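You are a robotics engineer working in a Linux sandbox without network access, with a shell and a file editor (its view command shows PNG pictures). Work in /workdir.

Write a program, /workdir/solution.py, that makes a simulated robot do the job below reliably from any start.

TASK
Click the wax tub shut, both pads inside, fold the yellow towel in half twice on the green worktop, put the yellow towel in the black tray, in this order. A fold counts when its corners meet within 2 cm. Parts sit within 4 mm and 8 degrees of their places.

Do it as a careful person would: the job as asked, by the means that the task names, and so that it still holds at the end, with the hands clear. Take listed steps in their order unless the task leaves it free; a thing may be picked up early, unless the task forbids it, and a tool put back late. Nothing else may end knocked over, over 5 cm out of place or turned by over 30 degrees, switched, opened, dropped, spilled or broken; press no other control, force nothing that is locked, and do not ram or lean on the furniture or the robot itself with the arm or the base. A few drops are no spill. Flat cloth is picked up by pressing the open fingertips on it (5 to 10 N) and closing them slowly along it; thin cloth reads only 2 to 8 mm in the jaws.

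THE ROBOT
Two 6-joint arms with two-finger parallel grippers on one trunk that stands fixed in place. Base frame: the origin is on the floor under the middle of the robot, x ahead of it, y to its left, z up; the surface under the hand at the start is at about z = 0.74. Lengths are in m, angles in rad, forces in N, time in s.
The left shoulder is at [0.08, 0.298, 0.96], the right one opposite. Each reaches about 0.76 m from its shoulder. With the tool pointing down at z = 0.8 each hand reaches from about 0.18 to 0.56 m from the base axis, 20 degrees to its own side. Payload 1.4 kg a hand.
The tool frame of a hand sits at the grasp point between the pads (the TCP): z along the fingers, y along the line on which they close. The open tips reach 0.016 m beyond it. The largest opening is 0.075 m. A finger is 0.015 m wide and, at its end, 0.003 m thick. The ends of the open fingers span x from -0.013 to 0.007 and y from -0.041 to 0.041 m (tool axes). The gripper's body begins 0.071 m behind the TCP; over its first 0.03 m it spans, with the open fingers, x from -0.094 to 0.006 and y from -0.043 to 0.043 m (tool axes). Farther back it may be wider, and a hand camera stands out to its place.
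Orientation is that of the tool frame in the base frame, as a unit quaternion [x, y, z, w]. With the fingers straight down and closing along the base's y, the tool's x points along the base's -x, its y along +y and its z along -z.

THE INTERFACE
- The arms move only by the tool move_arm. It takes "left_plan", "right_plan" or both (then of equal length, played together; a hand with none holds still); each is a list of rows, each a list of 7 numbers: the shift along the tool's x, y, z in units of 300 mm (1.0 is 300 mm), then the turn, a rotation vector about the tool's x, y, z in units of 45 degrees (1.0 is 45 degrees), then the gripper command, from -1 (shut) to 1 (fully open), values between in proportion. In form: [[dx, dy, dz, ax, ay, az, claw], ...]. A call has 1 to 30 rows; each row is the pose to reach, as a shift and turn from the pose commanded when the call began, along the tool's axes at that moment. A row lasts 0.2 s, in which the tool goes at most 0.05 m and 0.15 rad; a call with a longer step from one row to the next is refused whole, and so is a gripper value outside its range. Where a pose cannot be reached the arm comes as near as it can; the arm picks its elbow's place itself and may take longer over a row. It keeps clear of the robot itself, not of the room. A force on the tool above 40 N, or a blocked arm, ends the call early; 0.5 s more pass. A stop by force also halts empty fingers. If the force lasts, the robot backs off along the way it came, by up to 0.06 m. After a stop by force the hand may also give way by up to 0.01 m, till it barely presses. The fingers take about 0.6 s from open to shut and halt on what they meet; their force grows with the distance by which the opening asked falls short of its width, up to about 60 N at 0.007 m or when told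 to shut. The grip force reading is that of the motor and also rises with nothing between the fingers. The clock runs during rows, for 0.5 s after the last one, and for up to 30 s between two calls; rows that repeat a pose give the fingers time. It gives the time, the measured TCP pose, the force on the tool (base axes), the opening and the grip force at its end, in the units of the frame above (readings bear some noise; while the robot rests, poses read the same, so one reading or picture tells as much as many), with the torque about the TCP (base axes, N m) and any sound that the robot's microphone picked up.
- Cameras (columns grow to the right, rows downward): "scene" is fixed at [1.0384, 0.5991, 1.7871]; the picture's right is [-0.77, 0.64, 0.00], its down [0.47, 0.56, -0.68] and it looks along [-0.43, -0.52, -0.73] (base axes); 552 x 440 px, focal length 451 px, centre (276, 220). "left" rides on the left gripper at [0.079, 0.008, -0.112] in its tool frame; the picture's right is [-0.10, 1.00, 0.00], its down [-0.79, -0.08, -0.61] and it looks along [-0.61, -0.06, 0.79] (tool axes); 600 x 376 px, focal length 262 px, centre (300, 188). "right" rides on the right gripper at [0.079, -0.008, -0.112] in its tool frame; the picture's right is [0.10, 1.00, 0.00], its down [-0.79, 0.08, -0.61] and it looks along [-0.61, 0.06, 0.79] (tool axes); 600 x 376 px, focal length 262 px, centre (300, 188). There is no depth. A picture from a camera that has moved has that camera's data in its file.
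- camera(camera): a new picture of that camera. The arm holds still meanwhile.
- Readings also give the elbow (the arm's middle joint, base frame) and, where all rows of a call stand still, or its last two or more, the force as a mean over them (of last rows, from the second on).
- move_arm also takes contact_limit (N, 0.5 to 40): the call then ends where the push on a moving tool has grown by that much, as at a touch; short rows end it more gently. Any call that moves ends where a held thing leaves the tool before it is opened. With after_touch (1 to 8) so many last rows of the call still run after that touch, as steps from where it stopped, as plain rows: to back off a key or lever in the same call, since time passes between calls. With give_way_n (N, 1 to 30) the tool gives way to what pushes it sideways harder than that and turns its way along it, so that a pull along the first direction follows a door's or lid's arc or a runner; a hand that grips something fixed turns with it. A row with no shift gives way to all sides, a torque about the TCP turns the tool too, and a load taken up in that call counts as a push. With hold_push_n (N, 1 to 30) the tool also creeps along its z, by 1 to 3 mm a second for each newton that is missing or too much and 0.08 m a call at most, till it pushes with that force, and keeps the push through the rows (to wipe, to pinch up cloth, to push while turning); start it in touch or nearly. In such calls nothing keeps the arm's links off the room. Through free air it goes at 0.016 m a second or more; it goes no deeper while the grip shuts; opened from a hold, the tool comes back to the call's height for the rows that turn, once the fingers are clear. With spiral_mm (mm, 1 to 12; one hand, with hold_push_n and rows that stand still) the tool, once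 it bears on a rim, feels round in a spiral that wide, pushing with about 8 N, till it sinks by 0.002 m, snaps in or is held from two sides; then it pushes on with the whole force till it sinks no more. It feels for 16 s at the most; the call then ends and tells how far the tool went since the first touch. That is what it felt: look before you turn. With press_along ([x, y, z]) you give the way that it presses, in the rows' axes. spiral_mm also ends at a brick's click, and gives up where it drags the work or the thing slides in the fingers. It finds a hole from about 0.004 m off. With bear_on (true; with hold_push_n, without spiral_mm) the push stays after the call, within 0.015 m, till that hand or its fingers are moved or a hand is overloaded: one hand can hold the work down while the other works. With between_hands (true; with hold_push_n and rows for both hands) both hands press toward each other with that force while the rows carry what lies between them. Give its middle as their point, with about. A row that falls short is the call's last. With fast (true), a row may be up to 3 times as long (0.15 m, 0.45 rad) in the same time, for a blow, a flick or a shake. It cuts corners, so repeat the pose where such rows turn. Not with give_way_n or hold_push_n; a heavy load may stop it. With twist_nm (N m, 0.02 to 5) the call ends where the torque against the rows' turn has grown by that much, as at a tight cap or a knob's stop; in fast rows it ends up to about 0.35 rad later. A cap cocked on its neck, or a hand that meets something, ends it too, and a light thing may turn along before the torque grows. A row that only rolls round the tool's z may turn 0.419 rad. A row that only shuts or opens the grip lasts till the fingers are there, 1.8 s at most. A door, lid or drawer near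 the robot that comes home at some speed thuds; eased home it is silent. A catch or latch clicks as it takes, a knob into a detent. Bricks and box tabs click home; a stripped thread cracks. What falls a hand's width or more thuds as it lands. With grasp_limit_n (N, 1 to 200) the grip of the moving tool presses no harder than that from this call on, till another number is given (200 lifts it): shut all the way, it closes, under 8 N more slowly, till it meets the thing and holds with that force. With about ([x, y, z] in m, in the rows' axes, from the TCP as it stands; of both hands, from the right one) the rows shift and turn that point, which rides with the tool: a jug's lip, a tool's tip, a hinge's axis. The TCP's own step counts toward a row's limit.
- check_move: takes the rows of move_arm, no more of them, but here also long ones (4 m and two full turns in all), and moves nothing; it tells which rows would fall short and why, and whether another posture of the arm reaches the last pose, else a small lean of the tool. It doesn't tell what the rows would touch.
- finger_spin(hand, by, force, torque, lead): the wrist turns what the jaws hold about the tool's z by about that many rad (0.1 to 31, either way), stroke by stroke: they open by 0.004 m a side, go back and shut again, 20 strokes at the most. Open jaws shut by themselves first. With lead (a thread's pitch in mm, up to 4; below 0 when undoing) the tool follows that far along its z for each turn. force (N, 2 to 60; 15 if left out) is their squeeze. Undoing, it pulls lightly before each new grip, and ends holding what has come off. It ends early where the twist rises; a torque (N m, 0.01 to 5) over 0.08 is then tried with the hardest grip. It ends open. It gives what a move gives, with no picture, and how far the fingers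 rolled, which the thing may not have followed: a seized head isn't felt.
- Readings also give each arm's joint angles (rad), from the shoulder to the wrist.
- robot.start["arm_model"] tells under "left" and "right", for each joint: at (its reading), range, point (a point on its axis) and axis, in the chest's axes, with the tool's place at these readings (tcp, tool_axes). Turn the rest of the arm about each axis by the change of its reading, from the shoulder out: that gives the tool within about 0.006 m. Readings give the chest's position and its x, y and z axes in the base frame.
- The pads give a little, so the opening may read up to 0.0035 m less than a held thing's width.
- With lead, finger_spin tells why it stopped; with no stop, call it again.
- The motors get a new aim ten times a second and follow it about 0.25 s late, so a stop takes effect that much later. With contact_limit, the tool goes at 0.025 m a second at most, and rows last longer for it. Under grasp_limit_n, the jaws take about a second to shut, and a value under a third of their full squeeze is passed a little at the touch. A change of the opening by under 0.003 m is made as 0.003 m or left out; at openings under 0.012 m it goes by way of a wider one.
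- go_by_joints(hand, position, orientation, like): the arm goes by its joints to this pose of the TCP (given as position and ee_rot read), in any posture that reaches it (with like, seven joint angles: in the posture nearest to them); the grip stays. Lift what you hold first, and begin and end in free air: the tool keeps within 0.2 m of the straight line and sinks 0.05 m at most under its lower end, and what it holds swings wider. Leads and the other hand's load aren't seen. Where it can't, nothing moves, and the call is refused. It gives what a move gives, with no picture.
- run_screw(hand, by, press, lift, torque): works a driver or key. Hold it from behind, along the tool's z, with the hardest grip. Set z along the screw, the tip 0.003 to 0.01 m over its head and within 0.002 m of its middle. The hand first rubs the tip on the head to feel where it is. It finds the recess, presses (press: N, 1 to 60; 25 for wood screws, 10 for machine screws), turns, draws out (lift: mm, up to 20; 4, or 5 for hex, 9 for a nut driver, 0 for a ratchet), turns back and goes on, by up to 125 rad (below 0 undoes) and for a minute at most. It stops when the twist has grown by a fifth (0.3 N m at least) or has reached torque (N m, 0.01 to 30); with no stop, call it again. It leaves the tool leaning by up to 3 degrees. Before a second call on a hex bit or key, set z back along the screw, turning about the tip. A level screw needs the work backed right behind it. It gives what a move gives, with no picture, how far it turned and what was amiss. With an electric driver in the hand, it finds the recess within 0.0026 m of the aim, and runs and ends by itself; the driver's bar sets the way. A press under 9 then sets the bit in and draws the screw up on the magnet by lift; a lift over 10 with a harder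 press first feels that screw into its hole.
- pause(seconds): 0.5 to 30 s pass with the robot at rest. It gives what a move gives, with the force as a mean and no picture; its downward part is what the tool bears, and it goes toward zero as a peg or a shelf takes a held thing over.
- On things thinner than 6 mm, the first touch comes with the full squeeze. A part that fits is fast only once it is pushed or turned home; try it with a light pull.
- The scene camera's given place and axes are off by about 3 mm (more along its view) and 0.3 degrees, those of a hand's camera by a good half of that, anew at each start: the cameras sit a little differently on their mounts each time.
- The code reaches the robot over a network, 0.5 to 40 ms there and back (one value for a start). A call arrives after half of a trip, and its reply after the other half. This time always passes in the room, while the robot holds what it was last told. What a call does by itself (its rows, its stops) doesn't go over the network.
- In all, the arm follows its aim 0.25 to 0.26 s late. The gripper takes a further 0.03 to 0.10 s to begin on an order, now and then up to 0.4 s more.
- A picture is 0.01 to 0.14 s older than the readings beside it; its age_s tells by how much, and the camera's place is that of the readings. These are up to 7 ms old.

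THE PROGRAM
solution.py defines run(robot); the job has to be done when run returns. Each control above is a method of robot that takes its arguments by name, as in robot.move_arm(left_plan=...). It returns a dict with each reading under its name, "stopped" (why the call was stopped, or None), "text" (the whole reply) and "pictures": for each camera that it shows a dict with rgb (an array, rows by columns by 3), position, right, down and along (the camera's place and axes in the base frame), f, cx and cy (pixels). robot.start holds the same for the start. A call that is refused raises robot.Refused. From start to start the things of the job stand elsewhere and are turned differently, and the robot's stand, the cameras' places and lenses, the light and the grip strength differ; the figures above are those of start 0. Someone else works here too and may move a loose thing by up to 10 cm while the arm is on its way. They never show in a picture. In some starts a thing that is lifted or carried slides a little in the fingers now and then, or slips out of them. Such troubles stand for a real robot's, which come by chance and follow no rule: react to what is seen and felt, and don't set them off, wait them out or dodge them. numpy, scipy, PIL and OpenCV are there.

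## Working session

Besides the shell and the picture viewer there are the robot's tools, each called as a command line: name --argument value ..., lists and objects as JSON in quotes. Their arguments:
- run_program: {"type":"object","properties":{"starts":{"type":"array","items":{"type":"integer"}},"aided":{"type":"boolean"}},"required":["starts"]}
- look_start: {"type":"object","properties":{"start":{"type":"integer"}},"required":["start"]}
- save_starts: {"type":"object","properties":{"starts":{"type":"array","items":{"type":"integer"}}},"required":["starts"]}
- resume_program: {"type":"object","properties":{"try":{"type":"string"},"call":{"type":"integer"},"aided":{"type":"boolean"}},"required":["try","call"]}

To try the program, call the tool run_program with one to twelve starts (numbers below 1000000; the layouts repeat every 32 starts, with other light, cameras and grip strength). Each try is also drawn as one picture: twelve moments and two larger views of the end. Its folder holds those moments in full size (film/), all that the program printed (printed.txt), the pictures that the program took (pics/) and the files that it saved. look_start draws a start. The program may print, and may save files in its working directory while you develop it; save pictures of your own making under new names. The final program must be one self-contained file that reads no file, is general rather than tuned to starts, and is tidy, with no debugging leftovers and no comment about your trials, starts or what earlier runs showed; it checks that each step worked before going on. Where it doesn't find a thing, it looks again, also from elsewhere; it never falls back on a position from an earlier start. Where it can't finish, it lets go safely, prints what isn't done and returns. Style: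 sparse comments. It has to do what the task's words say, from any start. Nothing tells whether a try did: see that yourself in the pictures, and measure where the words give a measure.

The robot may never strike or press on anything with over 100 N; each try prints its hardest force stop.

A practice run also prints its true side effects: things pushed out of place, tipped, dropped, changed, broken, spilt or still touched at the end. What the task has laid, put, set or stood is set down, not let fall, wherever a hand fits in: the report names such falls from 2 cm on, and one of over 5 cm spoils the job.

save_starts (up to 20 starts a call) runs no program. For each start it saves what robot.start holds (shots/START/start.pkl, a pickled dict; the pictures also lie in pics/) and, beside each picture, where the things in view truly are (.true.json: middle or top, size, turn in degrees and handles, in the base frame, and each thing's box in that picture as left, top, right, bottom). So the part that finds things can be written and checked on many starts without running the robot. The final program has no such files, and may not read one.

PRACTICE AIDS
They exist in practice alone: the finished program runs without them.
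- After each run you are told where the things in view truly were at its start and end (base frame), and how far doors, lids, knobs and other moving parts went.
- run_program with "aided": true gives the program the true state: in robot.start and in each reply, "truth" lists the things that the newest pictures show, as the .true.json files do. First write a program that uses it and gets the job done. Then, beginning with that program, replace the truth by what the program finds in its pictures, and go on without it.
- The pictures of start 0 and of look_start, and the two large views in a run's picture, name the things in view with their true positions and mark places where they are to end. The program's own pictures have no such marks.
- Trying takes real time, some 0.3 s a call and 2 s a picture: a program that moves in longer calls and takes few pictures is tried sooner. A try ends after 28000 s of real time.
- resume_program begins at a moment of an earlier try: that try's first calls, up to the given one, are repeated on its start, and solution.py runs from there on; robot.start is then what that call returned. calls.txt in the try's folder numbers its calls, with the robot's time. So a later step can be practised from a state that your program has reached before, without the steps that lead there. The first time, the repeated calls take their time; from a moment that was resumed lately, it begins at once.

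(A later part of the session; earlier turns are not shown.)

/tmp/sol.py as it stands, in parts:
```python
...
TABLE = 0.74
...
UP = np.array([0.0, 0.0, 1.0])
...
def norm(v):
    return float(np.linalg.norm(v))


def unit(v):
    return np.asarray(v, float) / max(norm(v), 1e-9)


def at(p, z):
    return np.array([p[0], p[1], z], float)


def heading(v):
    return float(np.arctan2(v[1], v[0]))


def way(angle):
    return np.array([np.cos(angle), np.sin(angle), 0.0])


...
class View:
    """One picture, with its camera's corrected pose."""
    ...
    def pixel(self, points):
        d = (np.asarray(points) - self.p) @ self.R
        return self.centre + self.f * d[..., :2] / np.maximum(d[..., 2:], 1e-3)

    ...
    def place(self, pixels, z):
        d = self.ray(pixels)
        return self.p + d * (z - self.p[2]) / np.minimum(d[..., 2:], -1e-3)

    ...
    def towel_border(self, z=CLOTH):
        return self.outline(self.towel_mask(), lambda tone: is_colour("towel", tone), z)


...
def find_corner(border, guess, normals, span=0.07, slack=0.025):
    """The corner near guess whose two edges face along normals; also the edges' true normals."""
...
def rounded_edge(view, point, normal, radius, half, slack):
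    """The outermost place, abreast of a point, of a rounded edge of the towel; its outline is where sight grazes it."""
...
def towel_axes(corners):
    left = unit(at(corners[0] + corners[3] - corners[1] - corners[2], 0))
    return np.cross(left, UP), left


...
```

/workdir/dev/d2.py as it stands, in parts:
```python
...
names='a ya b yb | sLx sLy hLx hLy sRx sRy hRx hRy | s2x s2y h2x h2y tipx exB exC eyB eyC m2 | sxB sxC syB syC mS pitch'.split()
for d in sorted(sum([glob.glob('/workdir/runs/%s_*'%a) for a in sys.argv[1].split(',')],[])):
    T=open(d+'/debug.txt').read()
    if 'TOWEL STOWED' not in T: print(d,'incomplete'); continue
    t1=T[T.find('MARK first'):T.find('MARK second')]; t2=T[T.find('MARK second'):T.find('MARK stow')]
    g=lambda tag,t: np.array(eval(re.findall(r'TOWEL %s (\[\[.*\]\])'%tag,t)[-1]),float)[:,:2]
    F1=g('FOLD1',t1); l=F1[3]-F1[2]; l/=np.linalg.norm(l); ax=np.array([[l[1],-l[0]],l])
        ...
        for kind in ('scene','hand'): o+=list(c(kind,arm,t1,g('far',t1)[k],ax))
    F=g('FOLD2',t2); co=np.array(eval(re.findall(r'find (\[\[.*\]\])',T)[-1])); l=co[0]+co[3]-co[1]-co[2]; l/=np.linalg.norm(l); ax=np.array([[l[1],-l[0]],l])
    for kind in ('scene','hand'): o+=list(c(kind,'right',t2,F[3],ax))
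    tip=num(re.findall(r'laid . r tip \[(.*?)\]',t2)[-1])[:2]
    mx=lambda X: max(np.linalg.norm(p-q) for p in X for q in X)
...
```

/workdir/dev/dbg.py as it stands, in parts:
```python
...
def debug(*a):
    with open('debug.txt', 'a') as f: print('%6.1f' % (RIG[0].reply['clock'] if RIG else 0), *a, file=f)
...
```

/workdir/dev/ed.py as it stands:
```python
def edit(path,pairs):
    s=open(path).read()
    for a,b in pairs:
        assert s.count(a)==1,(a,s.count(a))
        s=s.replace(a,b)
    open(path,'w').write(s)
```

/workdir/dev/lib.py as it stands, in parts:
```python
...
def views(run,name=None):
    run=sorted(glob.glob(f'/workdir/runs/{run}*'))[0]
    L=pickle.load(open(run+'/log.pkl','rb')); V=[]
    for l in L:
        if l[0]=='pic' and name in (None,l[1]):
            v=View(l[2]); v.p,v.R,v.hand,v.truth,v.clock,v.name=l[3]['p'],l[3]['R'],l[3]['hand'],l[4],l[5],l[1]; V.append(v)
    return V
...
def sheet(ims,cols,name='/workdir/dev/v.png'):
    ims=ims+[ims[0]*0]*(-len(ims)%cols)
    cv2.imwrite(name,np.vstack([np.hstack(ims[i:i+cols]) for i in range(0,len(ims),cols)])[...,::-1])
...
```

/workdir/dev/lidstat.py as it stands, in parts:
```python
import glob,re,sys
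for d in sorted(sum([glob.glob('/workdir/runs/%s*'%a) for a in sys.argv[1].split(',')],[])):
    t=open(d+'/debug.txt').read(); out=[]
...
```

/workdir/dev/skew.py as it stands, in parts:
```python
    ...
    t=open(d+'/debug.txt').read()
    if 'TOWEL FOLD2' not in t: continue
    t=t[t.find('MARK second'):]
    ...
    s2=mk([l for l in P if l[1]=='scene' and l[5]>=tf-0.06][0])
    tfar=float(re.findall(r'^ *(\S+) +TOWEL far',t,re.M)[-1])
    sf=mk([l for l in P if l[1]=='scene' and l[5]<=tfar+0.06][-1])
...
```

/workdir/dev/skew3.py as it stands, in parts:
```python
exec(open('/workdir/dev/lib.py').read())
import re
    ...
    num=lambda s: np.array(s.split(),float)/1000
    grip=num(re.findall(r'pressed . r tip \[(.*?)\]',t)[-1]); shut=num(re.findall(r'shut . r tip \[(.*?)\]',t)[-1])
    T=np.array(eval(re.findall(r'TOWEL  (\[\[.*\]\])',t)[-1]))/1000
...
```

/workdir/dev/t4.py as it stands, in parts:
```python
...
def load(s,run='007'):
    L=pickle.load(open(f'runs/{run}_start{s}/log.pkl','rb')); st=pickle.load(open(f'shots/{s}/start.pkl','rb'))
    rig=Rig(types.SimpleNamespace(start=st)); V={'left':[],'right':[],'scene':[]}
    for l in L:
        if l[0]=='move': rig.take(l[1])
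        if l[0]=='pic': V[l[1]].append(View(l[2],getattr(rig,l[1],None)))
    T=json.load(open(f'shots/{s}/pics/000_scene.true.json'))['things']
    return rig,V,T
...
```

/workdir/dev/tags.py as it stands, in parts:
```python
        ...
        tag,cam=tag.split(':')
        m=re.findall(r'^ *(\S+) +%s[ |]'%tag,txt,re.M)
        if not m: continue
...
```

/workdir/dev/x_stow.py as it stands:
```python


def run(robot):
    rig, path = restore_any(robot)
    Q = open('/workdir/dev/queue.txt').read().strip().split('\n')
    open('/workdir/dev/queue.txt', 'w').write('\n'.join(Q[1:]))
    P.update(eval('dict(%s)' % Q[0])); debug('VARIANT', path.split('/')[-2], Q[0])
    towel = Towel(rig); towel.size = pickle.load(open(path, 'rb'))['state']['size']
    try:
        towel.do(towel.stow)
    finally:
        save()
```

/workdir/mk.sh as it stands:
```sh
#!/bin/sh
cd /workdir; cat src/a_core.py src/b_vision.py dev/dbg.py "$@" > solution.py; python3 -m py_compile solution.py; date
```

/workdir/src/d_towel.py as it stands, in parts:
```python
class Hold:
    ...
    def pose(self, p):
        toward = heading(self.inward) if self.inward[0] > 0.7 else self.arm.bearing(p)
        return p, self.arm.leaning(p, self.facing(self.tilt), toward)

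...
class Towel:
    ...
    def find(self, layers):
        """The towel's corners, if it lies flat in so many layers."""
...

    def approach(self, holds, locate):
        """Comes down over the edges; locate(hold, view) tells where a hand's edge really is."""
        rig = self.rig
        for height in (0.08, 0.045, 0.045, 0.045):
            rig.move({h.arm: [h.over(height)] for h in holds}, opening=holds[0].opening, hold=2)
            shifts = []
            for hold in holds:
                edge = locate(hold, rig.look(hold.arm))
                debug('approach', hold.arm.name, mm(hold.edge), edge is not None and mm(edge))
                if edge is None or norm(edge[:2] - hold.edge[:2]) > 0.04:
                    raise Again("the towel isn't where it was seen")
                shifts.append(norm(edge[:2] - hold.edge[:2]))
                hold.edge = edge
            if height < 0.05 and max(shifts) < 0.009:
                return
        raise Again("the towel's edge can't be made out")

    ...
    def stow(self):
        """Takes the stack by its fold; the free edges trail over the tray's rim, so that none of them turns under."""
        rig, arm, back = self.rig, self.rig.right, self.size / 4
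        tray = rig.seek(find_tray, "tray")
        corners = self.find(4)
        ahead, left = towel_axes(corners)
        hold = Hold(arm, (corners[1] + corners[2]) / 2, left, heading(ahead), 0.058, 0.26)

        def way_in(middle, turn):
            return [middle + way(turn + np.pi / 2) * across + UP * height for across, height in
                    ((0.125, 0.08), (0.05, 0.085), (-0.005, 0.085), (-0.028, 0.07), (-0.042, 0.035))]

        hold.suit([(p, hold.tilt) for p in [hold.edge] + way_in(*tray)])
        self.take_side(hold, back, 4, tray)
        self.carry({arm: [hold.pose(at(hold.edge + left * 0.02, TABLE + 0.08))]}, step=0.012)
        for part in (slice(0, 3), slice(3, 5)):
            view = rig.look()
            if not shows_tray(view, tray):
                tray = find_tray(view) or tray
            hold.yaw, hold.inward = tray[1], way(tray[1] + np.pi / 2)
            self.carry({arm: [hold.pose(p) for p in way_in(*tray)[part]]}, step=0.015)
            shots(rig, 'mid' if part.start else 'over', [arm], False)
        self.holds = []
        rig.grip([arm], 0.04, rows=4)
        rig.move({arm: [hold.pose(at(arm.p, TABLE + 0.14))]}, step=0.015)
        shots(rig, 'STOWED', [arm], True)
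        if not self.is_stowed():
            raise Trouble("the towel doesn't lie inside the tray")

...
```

View /workdir/dev/v.png

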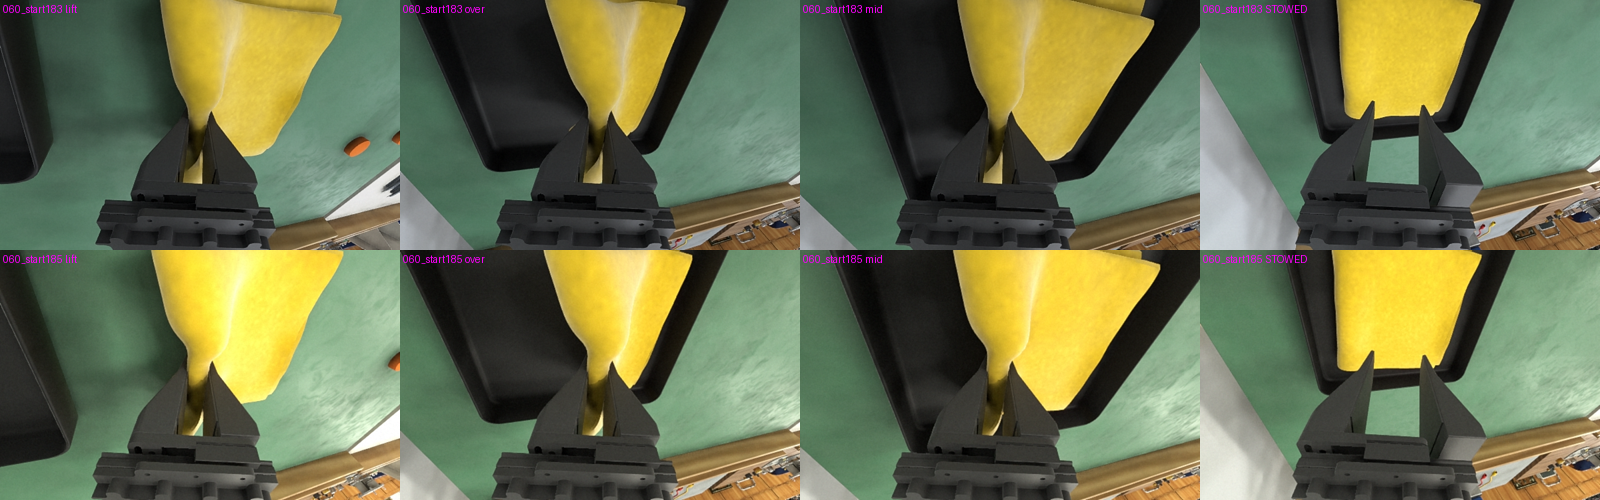

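```bash
cd /workdir && cat > dev/dv.py <<'EOF'
exec(open('/workdir/dev/lib.py').read())
import re
ims=[]
for run in sys.argv[1].split(','):
    d=glob.glob('/workdir/runs/%s*'%run)[0]; t=open(d+'/debug.txt').read(); t=t[t.find('MARK second'):]
    tf=float(re.findall(r'^ *(\S+) +TOWEL far',t,re.M)[-1]); C=np.array(eval(re.findall(r'TOWEL far (\[\[.*\]\])',t)[-1]))/1000
    V=views(run)
    for name in ('scene','right'):
        v=[v for v in V if v.name==name and v.clock<=tf+.06][-1]
        # orthographic rectification
        xs,ys=np.meshgrid(np.arange(50,-200,-.625),np.arange(40,-210,-.625))
        P=np.stack([C[3,0]+ys/1000,C[3,1]+xs/1000,np.full(xs.shape,.744)],-1)
        uv=v.pixel(P).astype(np.float32); im=cv2.remap(v.rgb.astype(np.uint8),uv[...,0],uv[...,1],cv2.INTER_CUBIC)
        px=lambda p: (int((50-(p[1]-C[3,1])*1000)/.625),int((40-(p[0]-C[3,0])*1000)/.625))
        for p in v.towel_border(.744)[0]: cv2.circle(im,px(p),0,(255,0,0),-1)
        for k,col in ((0,(255,0,255)),(3,(0,0,255))): cv2.circle(im,px(v.place(v.pixel(C[k]),.744)),2,col,-1)
        cv2.putText(im,run[-3:],(3,390),0,.5,(255,255,255)); ims.append(im)
sheet(ims,4)
EOF
python3 dev/dv.py 060_start179,060_start184,060_start186,060_start166
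```

```text
(no output)
```

View /workdir/dev/v.png

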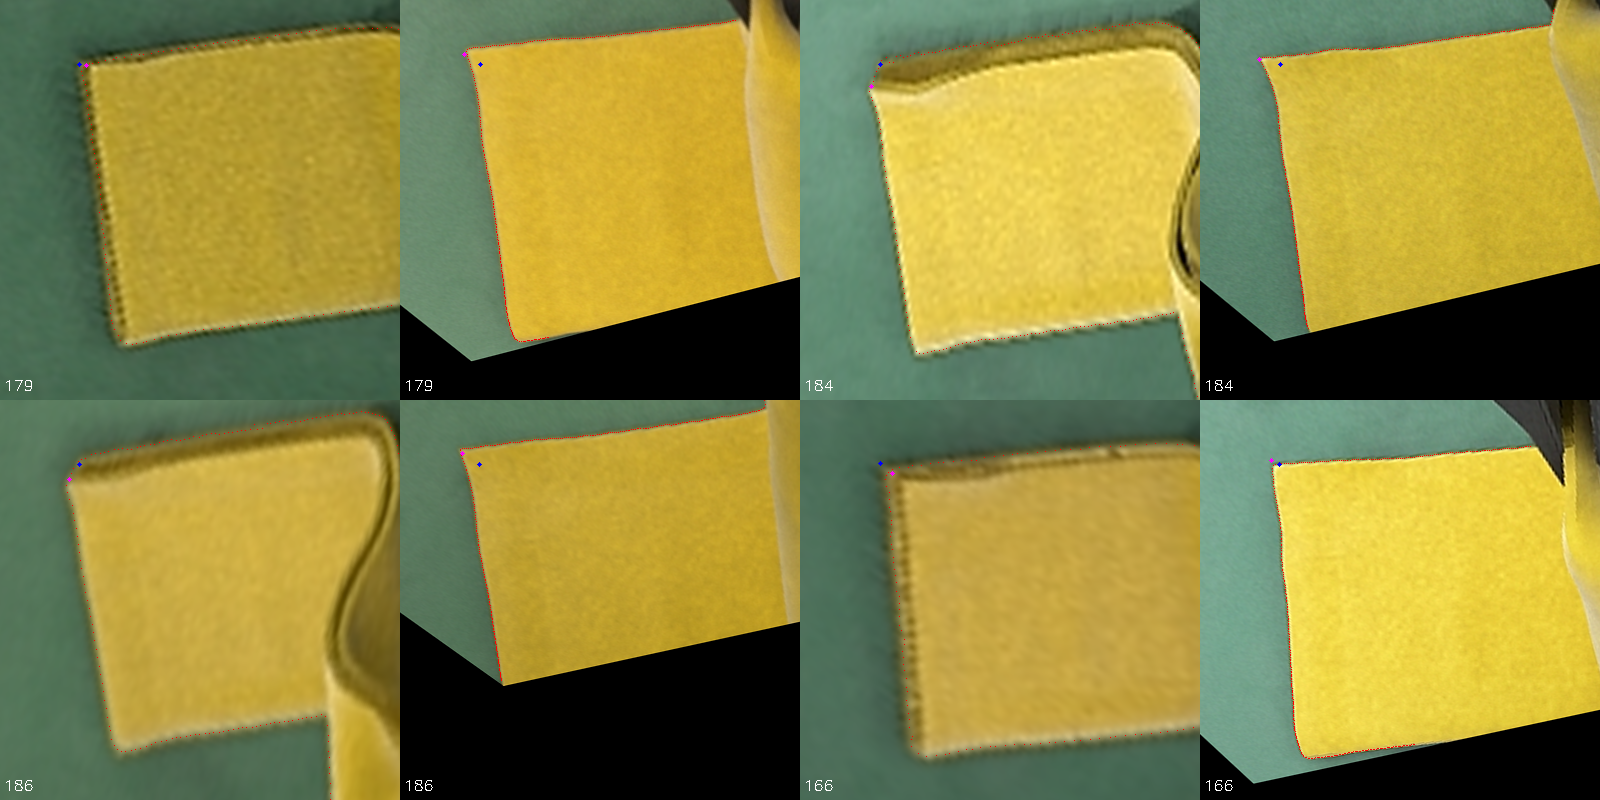

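```bash
cd /workdir && cat > dev/cre.py <<'EOF'
exec(open('/workdir/dev/lib.py').read())
import re
num=lambda s: np.array(s.split(),float)/1000
out=[];nm=[]
for d in sorted(sum([glob.glob('/workdir/runs/%s_*'%a) for a in sys.argv[1].split(',')],[])):
    t=open(d+'/debug.txt').read()
    if 'TOWEL FOLD2' not in t: continue
    t=t[t.find('MARK second'):t.find('MARK stow')]
    L=[l for l in pickle.load(open(d+'/log.pkl','rb')) if l[0]=='pic']
    def mk(name,tt):
        l=[l for l in L if l[1]==name and l[5]<=tt+.06][-1]
        v=View(l[2]); v.p,v.R,v.hand,v.clock=l[3]['p'],l[3]['R'],l[3]['hand'],l[5]; return v
    tm=lambda tag: float(re.findall(r'^ *(\S+) +%s'%tag,t,re.M)[-1])
    g=lambda tag: np.array(eval(re.findall(r'TOWEL %s (\[\[.*\]\])'%tag,t)[-1]))/1000
    co=np.array(eval(re.findall(r'find (\[\[.*\]\])',t)[-1]))/1000; co=np.c_[co,np.full(4,.748)]; a0,l0=towel_axes(co)
    grip=num(re.findall(r'pressed . r tip \[(.*?)\]',t)[-1]); tip=num(re.findall(r'laid . r tip \[(.*?)\]',t)[-1])
    s0,s1,h0,h1=mk('scene',tm('find')),mk('scene',tm('TOWEL far')),mk('right',tm('approach')),mk('right',tm('laid'))
    A,B,C,D=g('FOLD2')
    c=find_corner(s1.towel_border(.748),at(D,.748),[l0,a0],.12,.05)
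    if not c: continue
    left=unit(l0+c[1][0]); ahead=np.cross(left,UP)
    def e(v,p,n,r,half,ref):
        x=rounded_edge(v,p,n,r,half,0.025); return np.nan if x is None else (x-ref)@(n*np.sign(n[0]))
    w=.178
    o=dict(exB=(B-D)@ahead,exC=(C-D)@ahead,ex=((B+C-A-D)/2)@ahead,tip=(tip-D)@ahead,
      n0=e(s0,co[1]+l0*.05,-a0,.007,.045,grip),f0=e(s0,co[2]+l0*.05,a0,.003,.045,grip),
      n1=e(s1,c[0]-ahead*w-left*.05,-ahead,.007,.045,tip),f1=e(s1,c[0]-left*.05,ahead,.003,.045,tip),
      c0=(co[2]-grip)@a0,c1=(c[0]-tip)@ahead,
      hn0=e(h0,co[1]+l0*.05,-a0,.007,.045,grip),hf0=e(h0,co[2]+l0*.07,a0,.005,.045,grip))
    out.append(np.array(list(o.values()))*1000); names=list(o); nm.append(d.split('/')[-1])
out=np.array(out); pickle.dump((names,out,nm),open('/workdir/dev/cre.pkl','wb'))
EOF
python3 dev/cre.py 036,038,039,046,058,059,060; cat > dev/cre2.py <<'EOF'
import pickle,numpy as np
np.set_printoptions(precision=1,suppress=True,linewidth=200)
names,out,nm=pickle.load(open('/workdir/dev/cre.pkl','rb'))
print(names); print(np.nanmean(out,0)); print(np.nanstd(out,0)); print(np.isfinite(out).sum(0))
V={n:out[:,i] for i,n in enumerate(names)}
for y in ('ex','exB','exC'):
  print(y,end=': ')
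  for p in ('tip','c0-c1','-c1','f0-f1','n0-n1','-n1','(n0-n1+f0-f1)/2','-(n1+f1)/2','hf0-f1','hf0-c1','(n0-n1+hf0-f1)/2'):
    r=V[y]-eval(p,{},V); print('%s %.1f±%.1f'%(p,np.nanmean(r),np.nanstd(r)),end=' | ')
  print()
  cols=['n0','f0','n1','f1','hf0']
  X=np.c_[np.array([V[c] for c in cols]).T,np.ones(len(out))]; k=np.isfinite(X).all(1); b=np.linalg.lstsq(X[k],V[y][k],rcond=None)[0]; print('   ',dict(zip(cols,b.round(2).tolist())),(V[y][k]-X[k]@b).std().round(1),k.sum())
EOF
python3 dev/cre2.py 2>/dev/null
```

```text
['exB', 'exC', 'ex', 'tip', 'n0', 'f0', 'n1', 'f1', 'c0', 'c1', 'hn0', 'hf0']
[ -4.   -6.8  -3.9 -87.  -94.   83.6 -89.   85.8  87.9  90.1   nan  91.3]
[7.5 7.8 6.9 6.  4.  3.6 5.5 5.6 4.2 5.8 nan 2. ]
[83 83 83 83 83 83 79 83 83 83  0 83]
ex: tip 83.1±3.7 | c0-c1 -1.7±4.9 | -c1 86.2±4.4 | f0-f1 -1.8±4.1 | n0-n1 1.2±4.3 | -n1 -92.7±3.8 | (n0-n1+f0-f1)/2 -0.3±4.0 | -(n1+f1)/2 -5.3±3.5 | hf0-f1 -9.4±3.4 | hf0-c1 -5.1±4.2 | (n0-n1+hf0-f1)/2 -4.1±3.1 | 
    {'n0': 0.68, 'f0': -0.24, 'n1': -0.36, 'f1': -0.85, 'hf0': 0.44} 2.7 79
exB: tip 83.0±3.8 | c0-c1 -1.8±5.3 | -c1 86.1±4.6 | f0-f1 -1.8±5.0 | n0-n1 1.0±6.0 | -n1 -92.9±4.6 | (n0-n1+f0-f1)/2 -0.5±5.4 | -(n1+f1)/2 -5.5±4.0 | hf0-f1 -9.5±3.4 | hf0-c1 -5.1±4.2 | (n0-n1+hf0-f1)/2 -4.3±4.3 | 
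    {'n0': -0.11, 'f0': 0.36, 'n1': 0.34, 'f1': -1.63, 'hf0': 0.67} 3.0 79
exC: tip 80.2±4.9 | c0-c1 -4.6±5.6 | -c1 83.3±5.5 | f0-f1 -4.7±4.7 | n0-n1 -1.7±4.3 | -n1 -95.5±5.2 | (n0-n1+f0-f1)/2 -3.1±4.3 | -(n1+f1)/2 -8.2±5.0 | hf0-f1 -12.3±5.3 | hf0-c1 -8.0±5.6 | (n0-n1+hf0-f1)/2 -6.9±4.2 | 
    {'n0': 1.41, 'f0': -0.54, 'n1': -0.44, 'f1': -0.88, 'hf0': -0.05} 3.4 79
```

```bash
cd /workdir && python3 - <<'EOF'
import pickle,numpy as np
names,out,nm=pickle.load(open('/workdir/dev/cre.pkl','rb'))
V={n:out[:,i] for i,n in enumerate(names)}
for p in ('(n0-n1-f1)/2','.4*n0-(n1+f1)/2','.6*n0-.35*n1-.65*f1','.5*n0-f1','.6*n0-.2*n1-.8*f1','-f1'):
    print(p,[ '%.1f±%.1f'%(np.nanmean(V[y]-eval(p,{},V)),np.nanstd(V[y]-eval(p,{},V))) for y in ('ex','exB','exC')])
EOF
cp src/d_towel.py dev/d_towel_before.py
python3 - <<'EOF'
exec(open('/workdir/dev/ed.py').read())
edit('/workdir/src/d_towel.py', [("rig, arm, back = self.rig, self.rig.right, self.size / 4\n", "rig, arm, back = self.rig, self.rig.right, self.size / 4 + P.get('back', 0)\n"),
("(corners[1] + corners[2]) / 2, left, heading(ahead), 0.058, 0.26)", "(corners[1] + corners[2]) / 2 - ahead * P.get('back', 0), left, heading(ahead), 0.058, 0.26)"),
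("return [middle + way(turn + np.pi / 2) * across + UP * height for across, height in\n                    ((0.125, 0.08), (0.05, 0.085), (-0.005, 0.085), (-0.028, 0.07), (-0.042, 0.035))]",
 "return [middle - way(turn) * P.get('back', 0) + way(turn + np.pi / 2) * across + UP * height for across, height in\n                    P.get('path', ((0.125, 0.08), (0.05, 0.085), (-0.005, 0.085), (-0.028, 0.07), (-0.042, 0.035)))]"),
("hold.pose(at(hold.edge + left * 0.02, TABLE + 0.08))", "hold.pose(at(hold.edge + left * P.get('up', (0.02, 0.08))[0], TABLE + P.get('up', (0.02, 0.08))[1]))"),
("hold.yaw, hold.inward = tray[1], way(tray[1] + np.pi / 2)", "hold.yaw, hold.inward = tray[1] + P.get('yaw', 0), way(tray[1] + np.pi / 2)")])
EOF
cat > dev/queue.txt <<'EOF'
back=.03
yaw=.25
up=(.06,.15),path=((.14,.17),(.06,.16),(.01,.12),(-.025,.075),(-.042,.035))
back=.03
yaw=.25
up=(.06,.15),path=((.14,.17),(.06,.16),(.01,.12),(-.025,.075),(-.042,.035))
EOF
./mk.sh src/c_tub.py src/d_towel.py dev/x_stow.py; grep -h "MARK stow" runs/060_start183/debug.txt runs/060_start179/debug.txt runs/060_start186/debug.txt
```

```text
(n0-n1-f1)/2 ['41.6±3.2', '41.4±4.4', '38.7±4.1']
.4*n0-(n1+f1)/2 ['32.2±3.1', '32.0±4.3', '29.4±4.2']
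.6*n0-.35*n1-.65*f1 ['77.2±3.2', '77.0±4.5', '74.3±4.0']
.5*n0-f1 ['128.9±3.2', '128.8±4.1', '126.0±4.2']
.6*n0-.2*n1-.8*f1 ['103.4±3.2', '103.2±4.4', '100.5±4.0']
-f1 ['81.9±3.5', '81.8±3.7', '79.0±5.1']
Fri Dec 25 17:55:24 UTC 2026
  85.2 MARK stow 73
  88.2 MARK stow 75
  79.8 MARK stow 71
```

resume_program --try "060_start183" --call 71 --aided true

```text
start 183: the program ran to its end; ended at 119 s after 30 calls; force stops 0; side effects: none; picture: runs/061_start183/film.png
truly, at the start (base frame, m): wax tub middle [0.305, 0.269, 0.772], turned 70.0 degrees; wax pad middle [0.513, 0.287, 0.748], turned 16.0 degrees; wax pad middle [0.473, 0.436, 0.748], turned 115.0 degrees; tub lid middle [0.309, 0.426, 0.747], turned -157.0 degrees; yellow towel middle [0.521, 0.004, 0.744], its own corners [[0.313, 0.134, 0.744], [0.381, -0.202, 0.743], [0.731, -0.135, 0.745], [0.659, 0.213, 0.744]], 98% lying open; green worktop top [0.552, 0.0, 0.74], turned -90.0 degrees; black tray top [0.41, -0.35, 0.744], turned -90.0 degrees; black tray middle [0.41, -0.35, 0.76], turned -90.0 degrees
truly, at the end (base frame, m): wax tub middle [0.305, 0.269, 0.772], turned 70.0 degrees; wax pad middle [0.513, 0.287, 0.748], turned 16.0 degrees; wax pad middle [0.473, 0.436, 0.748], turned 115.0 degrees; tub lid middle [0.309, 0.426, 0.747], turned -157.0 degrees; yellow towel middle [0.403, -0.35, 0.756], its own corners [[0.477, -0.258, 0.753], [0.491, -0.26, 0.753], [0.495, -0.275, 0.759], [0.479, -0.259, 0.747]], 26% lying open; green worktop top [0.552, 0.0, 0.74], turned -90.0 degrees; black tray top [0.41, -0.35, 0.744], turned -90.0 degrees; black tray middle [0.41, -0.35, 0.76], turned -90.0 degrees
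```

resume_program --try "060_start183" --call 71 --aided true

```text
start 183: the program ran to its end; ended at 120 s after 30 calls; force stops 0; side effects: none; picture: runs/062_start183/film.png
truly, at the start (base frame, m): wax tub middle [0.305, 0.269, 0.772], turned 70.0 degrees; wax pad middle [0.513, 0.287, 0.748], turned 16.0 degrees; wax pad middle [0.473, 0.436, 0.748], turned 115.0 degrees; tub lid middle [0.309, 0.426, 0.747], turned -157.0 degrees; yellow towel middle [0.521, 0.004, 0.744], its own corners [[0.313, 0.134, 0.744], [0.381, -0.202, 0.743], [0.731, -0.135, 0.745], [0.659, 0.213, 0.744]], 98% lying open; green worktop top [0.552, 0.0, 0.74], turned -90.0 degrees; black tray top [0.41, -0.35, 0.744], turned -90.0 degrees; black tray middle [0.41, -0.35, 0.76], turned -90.0 degrees
truly, at the end (base frame, m): wax tub middle [0.305, 0.269, 0.772], turned 70.0 degrees; wax pad middle [0.513, 0.287, 0.748], turned 16.0 degrees; wax pad middle [0.473, 0.436, 0.748], turned 115.0 degrees; tub lid middle [0.309, 0.426, 0.747], turned -157.0 degrees; yellow towel middle [0.405, -0.349, 0.756], its own corners [[0.473, -0.253, 0.753], [0.487, -0.256, 0.754], [0.491, -0.27, 0.76], [0.474, -0.254, 0.747]], 27% lying open; green worktop top [0.552, 0.0, 0.74], turned -90.0 degrees; black tray top [0.41, -0.35, 0.744], turned -90.0 degrees; black tray middle [0.41, -0.35, 0.76], turned -90.0 degrees
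```

resume_program --try "060_start183" --call 71 --aided true

```text
start 183: the program ran to its end; ended at 133 s after 31 calls; force stops 0; side effects: none; picture: runs/063_start183/film.png
truly, at the start (base frame, m): wax tub middle [0.305, 0.269, 0.772], turned 70.0 degrees; wax pad middle [0.513, 0.287, 0.748], turned 16.0 degrees; wax pad middle [0.473, 0.436, 0.748], turned 115.0 degrees; tub lid middle [0.309, 0.426, 0.747], turned -157.0 degrees; yellow towel middle [0.521, 0.004, 0.744], its own corners [[0.313, 0.134, 0.744], [0.381, -0.202, 0.743], [0.731, -0.135, 0.745], [0.659, 0.213, 0.744]], 98% lying open; green worktop top [0.552, 0.0, 0.74], turned -90.0 degrees; black tray top [0.41, -0.35, 0.744], turned -90.0 degrees; black tray middle [0.41, -0.35, 0.76], turned -90.0 degrees
truly, at the end (base frame, m): wax tub middle [0.305, 0.269, 0.772], turned 70.0 degrees; wax pad middle [0.513, 0.287, 0.748], turned 16.0 degrees; wax pad middle [0.473, 0.436, 0.748], turned 115.0 degrees; tub lid middle [0.309, 0.426, 0.747], turned -157.0 degrees; yellow towel middle [0.409, -0.363, 0.76], its own corners [[0.489, -0.297, 0.747], [0.5, -0.287, 0.749], [0.504, -0.295, 0.755], [0.473, -0.283, 0.749]], 25% lying open; green worktop top [0.552, 0.0, 0.74], turned -90.0 degrees; black tray top [0.41, -0.35, 0.744], turned -90.0 degrees; black tray middle [0.41, -0.35, 0.76], turned -90.0 degrees
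```

resume_program --try "060_start186" --call 71 --aided true

```text
start 186: the program ran to its end; ended at 119 s after 30 calls; force stops 0; side effects: none; picture: runs/064_start186/film.png
truly, at the start (base frame, m): wax tub middle [0.566, 0.531, 0.772], turned 18.0 degrees; wax pad middle [0.428, 0.481, 0.748], turned -167.0 degrees; wax pad middle [0.462, 0.326, 0.748], turned 41.0 degrees; tub lid middle [0.33, 0.576, 0.747], turned -132.0 degrees; yellow towel middle [0.452, 0.058, 0.744], its own corners [[0.254, 0.202, 0.744], [0.298, -0.138, 0.743], [0.652, -0.095, 0.745], [0.604, 0.258, 0.744]], 98% lying open; green worktop top [0.552, 0.05, 0.74], turned -90.0 degrees; black tray top [0.41, -0.3, 0.744], turned -90.0 degrees; black tray middle [0.41, -0.3, 0.76], turned -90.0 degrees
truly, at the end (base frame, m): wax tub middle [0.566, 0.531, 0.772], turned 18.0 degrees; wax pad middle [0.428, 0.481, 0.748], turned -167.0 degrees; wax pad middle [0.462, 0.326, 0.748], turned 41.0 degrees; tub lid middle [0.33, 0.576, 0.747], turned -132.0 degrees; yellow towel middle [0.404, -0.301, 0.756], its own corners [[0.474, -0.204, 0.753], [0.485, -0.204, 0.754], [0.491, -0.218, 0.762], [0.473, -0.204, 0.747]], 27% lying open; green worktop top [0.552, 0.05, 0.74], turned -90.0 degrees; black tray top [0.41, -0.3, 0.744], turned -90.0 degrees; black tray middle [0.41, -0.3, 0.76], turned -90.0 degrees
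```

resume_program --try "060_start186" --call 71 --aided true

```text
start 186: the program ran to its end; ended at 118 s after 32 calls; force stops 0; side effects: none; picture: runs/065_start186/film.png
truly, at the start (base frame, m): wax tub middle [0.566, 0.531, 0.772], turned 18.0 degrees; wax pad middle [0.428, 0.481, 0.748], turned -167.0 degrees; wax pad middle [0.462, 0.326, 0.748], turned 41.0 degrees; tub lid middle [0.33, 0.576, 0.747], turned -132.0 degrees; yellow towel middle [0.452, 0.058, 0.744], its own corners [[0.254, 0.202, 0.744], [0.298, -0.138, 0.743], [0.652, -0.095, 0.745], [0.604, 0.258, 0.744]], 98% lying open; green worktop top [0.552, 0.05, 0.74], turned -90.0 degrees; black tray top [0.41, -0.3, 0.744], turned -90.0 degrees; black tray middle [0.41, -0.3, 0.76], turned -90.0 degrees
truly, at the end (base frame, m): wax tub middle [0.566, 0.531, 0.772], turned 18.0 degrees; wax pad middle [0.428, 0.481, 0.748], turned -167.0 degrees; wax pad middle [0.462, 0.326, 0.748], turned 41.0 degrees; tub lid middle [0.33, 0.576, 0.747], turned -132.0 degrees; yellow towel middle [0.405, -0.299, 0.756], its own corners [[0.473, -0.202, 0.752], [0.484, -0.203, 0.752], [0.488, -0.217, 0.762], [0.47, -0.201, 0.747]], 26% lying open; green worktop top [0.552, 0.05, 0.74], turned -90.0 degrees; black tray top [0.41, -0.3, 0.744], turned -90.0 degrees; black tray middle [0.41, -0.3, 0.76], turned -90.0 degrees
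```

resume_program --try "060_start186" --call 71 --aided true

```text
start 186: the program ran to its end; ended at 121 s after 29 calls; force stops 0; side effects: none; picture: runs/066_start186/film.png
truly, at the start (base frame, m): wax tub middle [0.566, 0.531, 0.772], turned 18.0 degrees; wax pad middle [0.428, 0.481, 0.748], turned -167.0 degrees; wax pad middle [0.462, 0.326, 0.748], turned 41.0 degrees; tub lid middle [0.33, 0.576, 0.747], turned -132.0 degrees; yellow towel middle [0.452, 0.058, 0.744], its own corners [[0.254, 0.202, 0.744], [0.298, -0.138, 0.743], [0.652, -0.095, 0.745], [0.604, 0.258, 0.744]], 98% lying open; green worktop top [0.552, 0.05, 0.74], turned -90.0 degrees; black tray top [0.41, -0.3, 0.744], turned -90.0 degrees; black tray middle [0.41, -0.3, 0.76], turned -90.0 degrees
truly, at the end (base frame, m): wax tub middle [0.566, 0.531, 0.772], turned 18.0 degrees; wax pad middle [0.428, 0.481, 0.748], turned -167.0 degrees; wax pad middle [0.462, 0.326, 0.748], turned 41.0 degrees; tub lid middle [0.33, 0.576, 0.747], turned -132.0 degrees; yellow towel middle [0.408, -0.32, 0.757], its own corners [[0.495, -0.249, 0.752], [0.505, -0.249, 0.753], [0.51, -0.257, 0.762], [0.491, -0.242, 0.749]], 25% lying open; green worktop top [0.552, 0.05, 0.74], turned -90.0 degrees; black tray top [0.41, -0.3, 0.744], turned -90.0 degrees; black tray middle [0.41, -0.3, 0.76], turned -90.0 degrees
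```

```bash
cd /workdir && cat > dev/rs.py <<'EOF'
import sys,glob,re,numpy as np
for d in sorted(sum([glob.glob('/workdir/runs/%s*'%a) for a in sys.argv[1].split(',')],[])):
    t=open(d+'/debug.txt').read(); v=re.findall(r'VARIANT (.*)',t)[-1]
    t=t[max(t.find('MARK stow'),0):]
    g=lambda tag: np.array(eval(re.findall(r'TOWEL %s (\[\[.*\]\])'%tag,t)[-1]),float)[:,:2]
    if 'TOWEL STOWED' not in t: print(d,'incomplete',re.findall('AGAIN.*',t)); continue
    co=np.array(eval(re.findall(r'find (\[\[.*\]\])',t)[0])); l=co[0]+co[3]-co[1]-co[2]; l/=np.linalg.norm(l); ax=np.array([[l[1],-l[0]],l])
    F=np.array(eval(re.findall(r'TOWEL  (\[\[.*\]\])',t)[0]),float)[:,:2]; f=(F-F[3])@ax.T
    s=''
    for tag in ('over','STOWED'):
        S=g(tag); s+=' '+tag[0]+' '+' '.join('%s(%2.0f,%3.0f)'%(n,*x) for n,x in zip('ABC',S-S[3]-f))
    print(d.split('/')[-1].replace('start',''),s,'w'+re.findall(r' w (\S+)',re.findall(r'lift \|.*',t)[-1])[0],'AGAIN'*('AGAIN' in t),v[13:70])
EOF
python3 dev/rs.py 060_start183,060_start186,061,062,063,064,065,066
```

```text
060_183  o A( 6, -7) B(10, -8) C(11, -8) S A( 7, -7) B(11, -7) C(12, -7) w12.2  
060_186  o A( 4, -7) B( 9, -9) C(13, -8) S A( 4, -6) B( 8, -8) C(14, -8) w13.7  
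061_183  o A( 2,  0) B( 5,  2) C( 8,  2) S A( 2,  0) B( 5,  3) C( 8,  2) w13.3  back=.03
062_183  o A( 3,  0) B( 7,  2) C( 9,  3) S A( 3,  0) B( 6,  2) C( 9,  2) w13.3  yaw=.25
063_183  o A(19,-17) B(19, -7) C(21, -3) S A(20,-15) B(20, -0) C(23,  6) w12.6  up=(.06,.15),path=((.14,.17),(.06,.16),(.01,.12),(-.025,.
064_186  o A( 1, -2) B( 4, -0) C(11, -0) S A( 1, -2) B( 4,  1) C(11, -0) w13.3  back=.03
065_186  o A( 3, -3) B( 7, -1) C(11, -1) S A( 3, -3) B( 6, -1) C(11, -2) w13.0  yaw=.25
066_186  o A( 4, -9) B( 6, -6) C( 9,  5) S A( 4, -9) B( 6, -6) C(12, -1) w13.0  up=(.06,.15),path=((.14,.17),(.06,.16),(.01,.12),(-.025,.
```

```bash
cd /workdir && cat > dev/queue.txt <<'EOF'
back=.05
back=.03,up=(.01,.06),path=((.125,.062),(.05,.065),(-.005,.065),(-.028,.055),(-.042,.035))
back=.05
back=.03,up=(.01,.06),path=((.125,.062),(.05,.065),(-.005,.065),(-.028,.055),(-.042,.035))
EOF
```

```text
(no output)
```

resume_program --try "060_start186" --call 71 --aided true

```text
start 186: the program ran to its end; ended at 119 s after 30 calls; force stops 0; side effects: none; picture: runs/067_start186/film.png
truly, at the start (base frame, m): wax tub middle [0.566, 0.531, 0.772], turned 18.0 degrees; wax pad middle [0.428, 0.481, 0.748], turned -167.0 degrees; wax pad middle [0.462, 0.326, 0.748], turned 41.0 degrees; tub lid middle [0.33, 0.576, 0.747], turned -132.0 degrees; yellow towel middle [0.452, 0.058, 0.744], its own corners [[0.254, 0.202, 0.744], [0.298, -0.138, 0.743], [0.652, -0.095, 0.745], [0.604, 0.258, 0.744]], 98% lying open; green worktop top [0.552, 0.05, 0.74], turned -90.0 degrees; black tray top [0.41, -0.3, 0.744], turned -90.0 degrees; black tray middle [0.41, -0.3, 0.76], turned -90.0 degrees
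truly, at the end (base frame, m): wax tub middle [0.566, 0.531, 0.772], turned 18.0 degrees; wax pad middle [0.428, 0.481, 0.748], turned -167.0 degrees; wax pad middle [0.462, 0.326, 0.748], turned 41.0 degrees; tub lid middle [0.33, 0.576, 0.747], turned -132.0 degrees; yellow towel middle [0.397, -0.292, 0.756], its own corners [[0.458, -0.19, 0.752], [0.469, -0.192, 0.752], [0.479, -0.206, 0.762], [0.46, -0.191, 0.747]], 27% lying open; green worktop top [0.552, 0.05, 0.74], turned -90.0 degrees; black tray top [0.41, -0.3, 0.744], turned -90.0 degrees; black tray middle [0.41, -0.3, 0.76], turned -90.0 degrees
```

resume_program --try "060_start186" --call 71 --aided true

```text
start 186: the program ran to its end; ended at 118 s after 29 calls; force stops 0; side effects: none; picture: runs/068_start186/film.png
truly, at the start (base frame, m): wax tub middle [0.566, 0.531, 0.772], turned 18.0 degrees; wax pad middle [0.428, 0.481, 0.748], turned -167.0 degrees; wax pad middle [0.462, 0.326, 0.748], turned 41.0 degrees; tub lid middle [0.33, 0.576, 0.747], turned -132.0 degrees; yellow towel middle [0.452, 0.058, 0.744], its own corners [[0.254, 0.202, 0.744], [0.298, -0.138, 0.743], [0.652, -0.095, 0.745], [0.604, 0.258, 0.744]], 98% lying open; green worktop top [0.552, 0.05, 0.74], turned -90.0 degrees; black tray top [0.41, -0.3, 0.744], turned -90.0 degrees; black tray middle [0.41, -0.3, 0.76], turned -90.0 degrees
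truly, at the end (base frame, m): wax tub middle [0.566, 0.531, 0.772], turned 18.0 degrees; wax pad middle [0.428, 0.481, 0.748], turned -167.0 degrees; wax pad middle [0.462, 0.326, 0.748], turned 41.0 degrees; tub lid middle [0.33, 0.576, 0.747], turned -132.0 degrees; yellow towel middle [0.405, -0.297, 0.756], its own corners [[0.472, -0.198, 0.753], [0.483, -0.198, 0.753], [0.488, -0.212, 0.762], [0.473, -0.199, 0.747]], 26% lying open; green worktop top [0.552, 0.05, 0.74], turned -90.0 degrees; black tray top [0.41, -0.3, 0.744], turned -90.0 degrees; black tray middle [0.41, -0.3, 0.76], turned -90.0 degrees
```

resume_program --try "060_start183" --call 71 --aided true

```text
start 183: the program ran to its end; ended at 119 s after 30 calls; force stops 0; side effects: none; picture: runs/069_start183/film.png
truly, at the start (base frame, m): wax tub middle [0.305, 0.269, 0.772], turned 70.0 degrees; wax pad middle [0.513, 0.287, 0.748], turned 16.0 degrees; wax pad middle [0.473, 0.436, 0.748], turned 115.0 degrees; tub lid middle [0.309, 0.426, 0.747], turned -157.0 degrees; yellow towel middle [0.521, 0.004, 0.744], its own corners [[0.313, 0.134, 0.744], [0.381, -0.202, 0.743], [0.731, -0.135, 0.745], [0.659, 0.213, 0.744]], 98% lying open; green worktop top [0.552, 0.0, 0.74], turned -90.0 degrees; black tray top [0.41, -0.35, 0.744], turned -90.0 degrees; black tray middle [0.41, -0.35, 0.76], turned -90.0 degrees
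truly, at the end (base frame, m): wax tub middle [0.305, 0.269, 0.772], turned 70.0 degrees; wax pad middle [0.513, 0.287, 0.748], turned 16.0 degrees; wax pad middle [0.473, 0.436, 0.748], turned 115.0 degrees; tub lid middle [0.309, 0.426, 0.747], turned -157.0 degrees; yellow towel middle [0.397, -0.344, 0.756], its own corners [[0.464, -0.246, 0.752], [0.478, -0.248, 0.753], [0.485, -0.263, 0.759], [0.466, -0.248, 0.747]], 27% lying open; green worktop top [0.552, 0.0, 0.74], turned -90.0 degrees; black tray top [0.41, -0.35, 0.744], turned -90.0 degrees; black tray middle [0.41, -0.35, 0.76], turned -90.0 degrees
```

resume_program --try "060_start183" --call 71 --aided true

```text
start 183: the program ran to its end; ended at 124 s after 30 calls; force stops 0; side effects: none; picture: runs/070_start183/film.png
truly, at the start (base frame, m): wax tub middle [0.305, 0.269, 0.772], turned 70.0 degrees; wax pad middle [0.513, 0.287, 0.748], turned 16.0 degrees; wax pad middle [0.473, 0.436, 0.748], turned 115.0 degrees; tub lid middle [0.309, 0.426, 0.747], turned -157.0 degrees; yellow towel middle [0.521, 0.004, 0.744], its own corners [[0.313, 0.134, 0.744], [0.381, -0.202, 0.743], [0.731, -0.135, 0.745], [0.659, 0.213, 0.744]], 98% lying open; green worktop top [0.552, 0.0, 0.74], turned -90.0 degrees; black tray top [0.41, -0.35, 0.744], turned -90.0 degrees; black tray middle [0.41, -0.35, 0.76], turned -90.0 degrees
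truly, at the end (base frame, m): wax tub middle [0.305, 0.269, 0.772], turned 70.0 degrees; wax pad middle [0.513, 0.287, 0.748], turned 16.0 degrees; wax pad middle [0.473, 0.436, 0.748], turned 115.0 degrees; tub lid middle [0.309, 0.426, 0.747], turned -157.0 degrees; yellow towel middle [0.404, -0.347, 0.756], its own corners [[0.475, -0.252, 0.753], [0.489, -0.254, 0.754], [0.493, -0.269, 0.76], [0.478, -0.253, 0.747]], 27% lying open; green worktop top [0.552, 0.0, 0.74], turned -90.0 degrees; black tray top [0.41, -0.35, 0.744], turned -90.0 degrees; black tray middle [0.41, -0.35, 0.76], turned -90.0 degrees
```

```bash
cd /workdir && python3 dev/rs.py 067,068,069,070; python3 dev/tags.py 067,068,069,070 "over:right,STOWED:right" 400 4
```

```text
067_186  o A(-1,  0) B( 2, -1) C(11, -3) S A(-2, -1) B( 1, -0) C(12, -1) w13.0  back=.05
068_186  o A(-0, -1) B( 3,  1) C( 9,  1) S A(-1, -1) B( 2,  2) C( 8,  1) w13.3  back=.03,up=(.01,.06),path=((.125,.062),(.05,.065),(-.005
069_183  o A( 2,  2) B( 5,  3) C(10,  2) S A( 2,  1) B( 5,  4) C(11,  3) w13.2  back=.05
070_183  o A( 2,  0) B( 5,  2) C( 7,  1) S A( 1,  0) B( 4,  3) C( 7,  2) w12.9  back=.03,up=(.01,.06),path=((.125,.062),(.05,.065),(-.005
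```

View /workdir/dev/v.png

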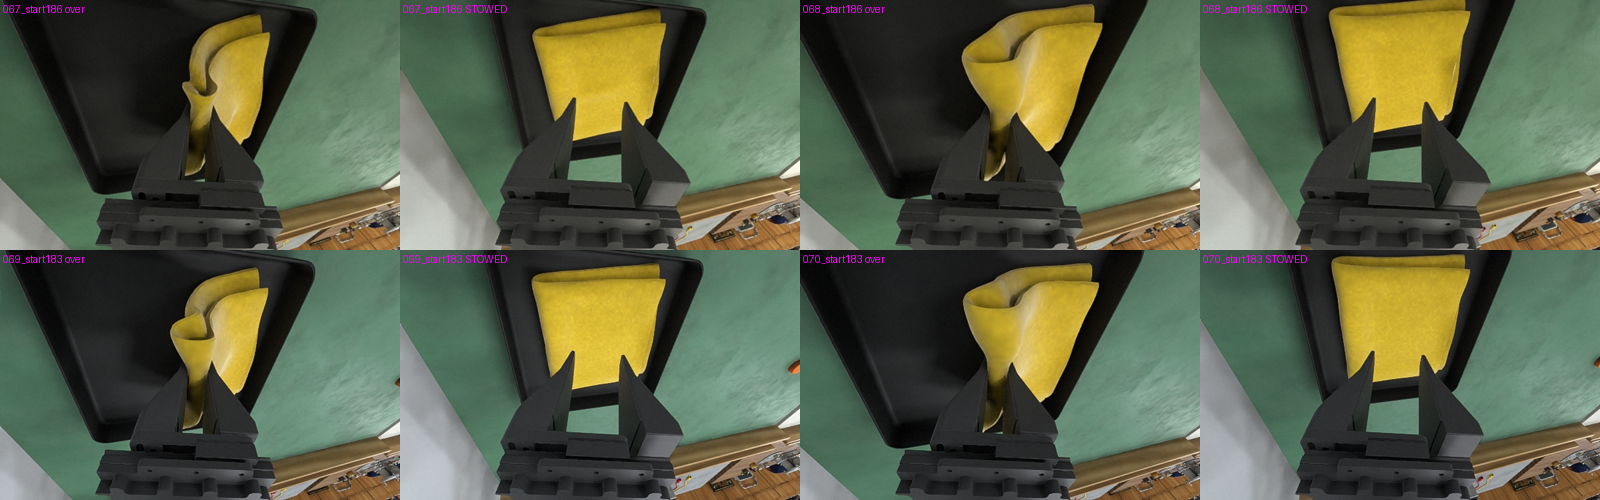

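```bash
cd /workdir && sed -i 's/      hn0=e(h0,co\[1\]+l0\*.05,-a0,.007,.045,grip),/      k0=(co[1]-grip)@a0,g1=(c[0]-.05*np.cross(UP,c[1][1])-tip)@ahead,g2=(c[0]-.07*np.cross(UP,c[1][1])-tip)@ahead,/' dev/cre.py && python3 dev/cre.py 036,038,039,046,058,059,060 && python3 - <<'EOF'
import pickle,numpy as np
names,out,nm=pickle.load(open('/workdir/dev/cre.pkl','rb'))
V={n:out[:,i] for i,n in enumerate(names)}
for sl in (slice(0,None),slice(-48,None)):
  for p in ('.5*n0-f1','.75*n0-f1','n0-f1','.5*k0-f1','.5*k0-g1','.75*k0-g1','.5*k0-g2','.5*n0-g1','-g1','.5*k0-c1'):
    print(p.ljust(10),[ '%.1f±%.1f'%(np.nanmean((V[y]-eval(p,{},V))[sl]),np.nanstd((V[y]-eval(p,{},V))[sl])) for y in ('ex','exB','exC')])
  print(V['k0'][sl].mean(),V['n0'][sl].mean(),V['g1'][sl].mean())
EOF
```

```text
.5*n0-f1   ['128.9±3.2', '128.8±4.1', '126.0±4.2']
.75*n0-f1  ['152.4±3.4', '152.3±4.6', '149.5±4.0']
n0-f1      ['175.9±3.9', '175.8±5.2', '173.0±4.1']
.5*k0-f1   ['130.3±3.6', '130.3±4.0', '127.4±4.7']
.5*k0-g1   ['134.9±4.8', '134.8±5.0', '132.0±5.7']
.75*k0-g1  ['159.1±5.3', '159.1±5.5', '156.2±5.9']
.5*k0-g2   ['135.0±4.8', '134.9±4.9', '132.1±5.7']
.5*n0-g1   ['133.4±4.1', '133.4±4.7', '130.5±4.8']
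-g1        ['86.4±4.5', '86.4±4.4', '83.5±5.7']
.5*k0-c1   ['134.6±4.9', '134.6±5.3', '131.7±5.6']
-96.92794994822644 -93.99085971661856 90.32162898526158
.5*n0-f1   ['128.7±3.4', '128.5±4.1', '126.7±4.1']
.75*n0-f1  ['152.1±3.6', '151.9±4.5', '150.1±4.0']
n0-f1      ['175.5±4.0', '175.3±5.1', '173.5±4.0']
.5*k0-f1   ['130.4±4.0', '130.2±4.3', '128.4±4.7']
.5*k0-g1   ['135.0±5.4', '134.7±5.3', '133.0±5.8']
.75*k0-g1  ['159.2±5.9', '159.0±5.9', '157.2±6.2']
.5*k0-g2   ['135.1±5.4', '134.9±5.3', '133.1±5.8']
.5*n0-g1   ['133.3±4.5', '133.1±4.8', '131.3±4.9']
-g1        ['86.5±4.8', '86.3±4.6', '84.5±5.6']
.5*k0-c1   ['134.6±5.5', '134.4±5.5', '132.6±5.8']
-96.95252595546886 -93.57745035953788 89.83528812966385
```

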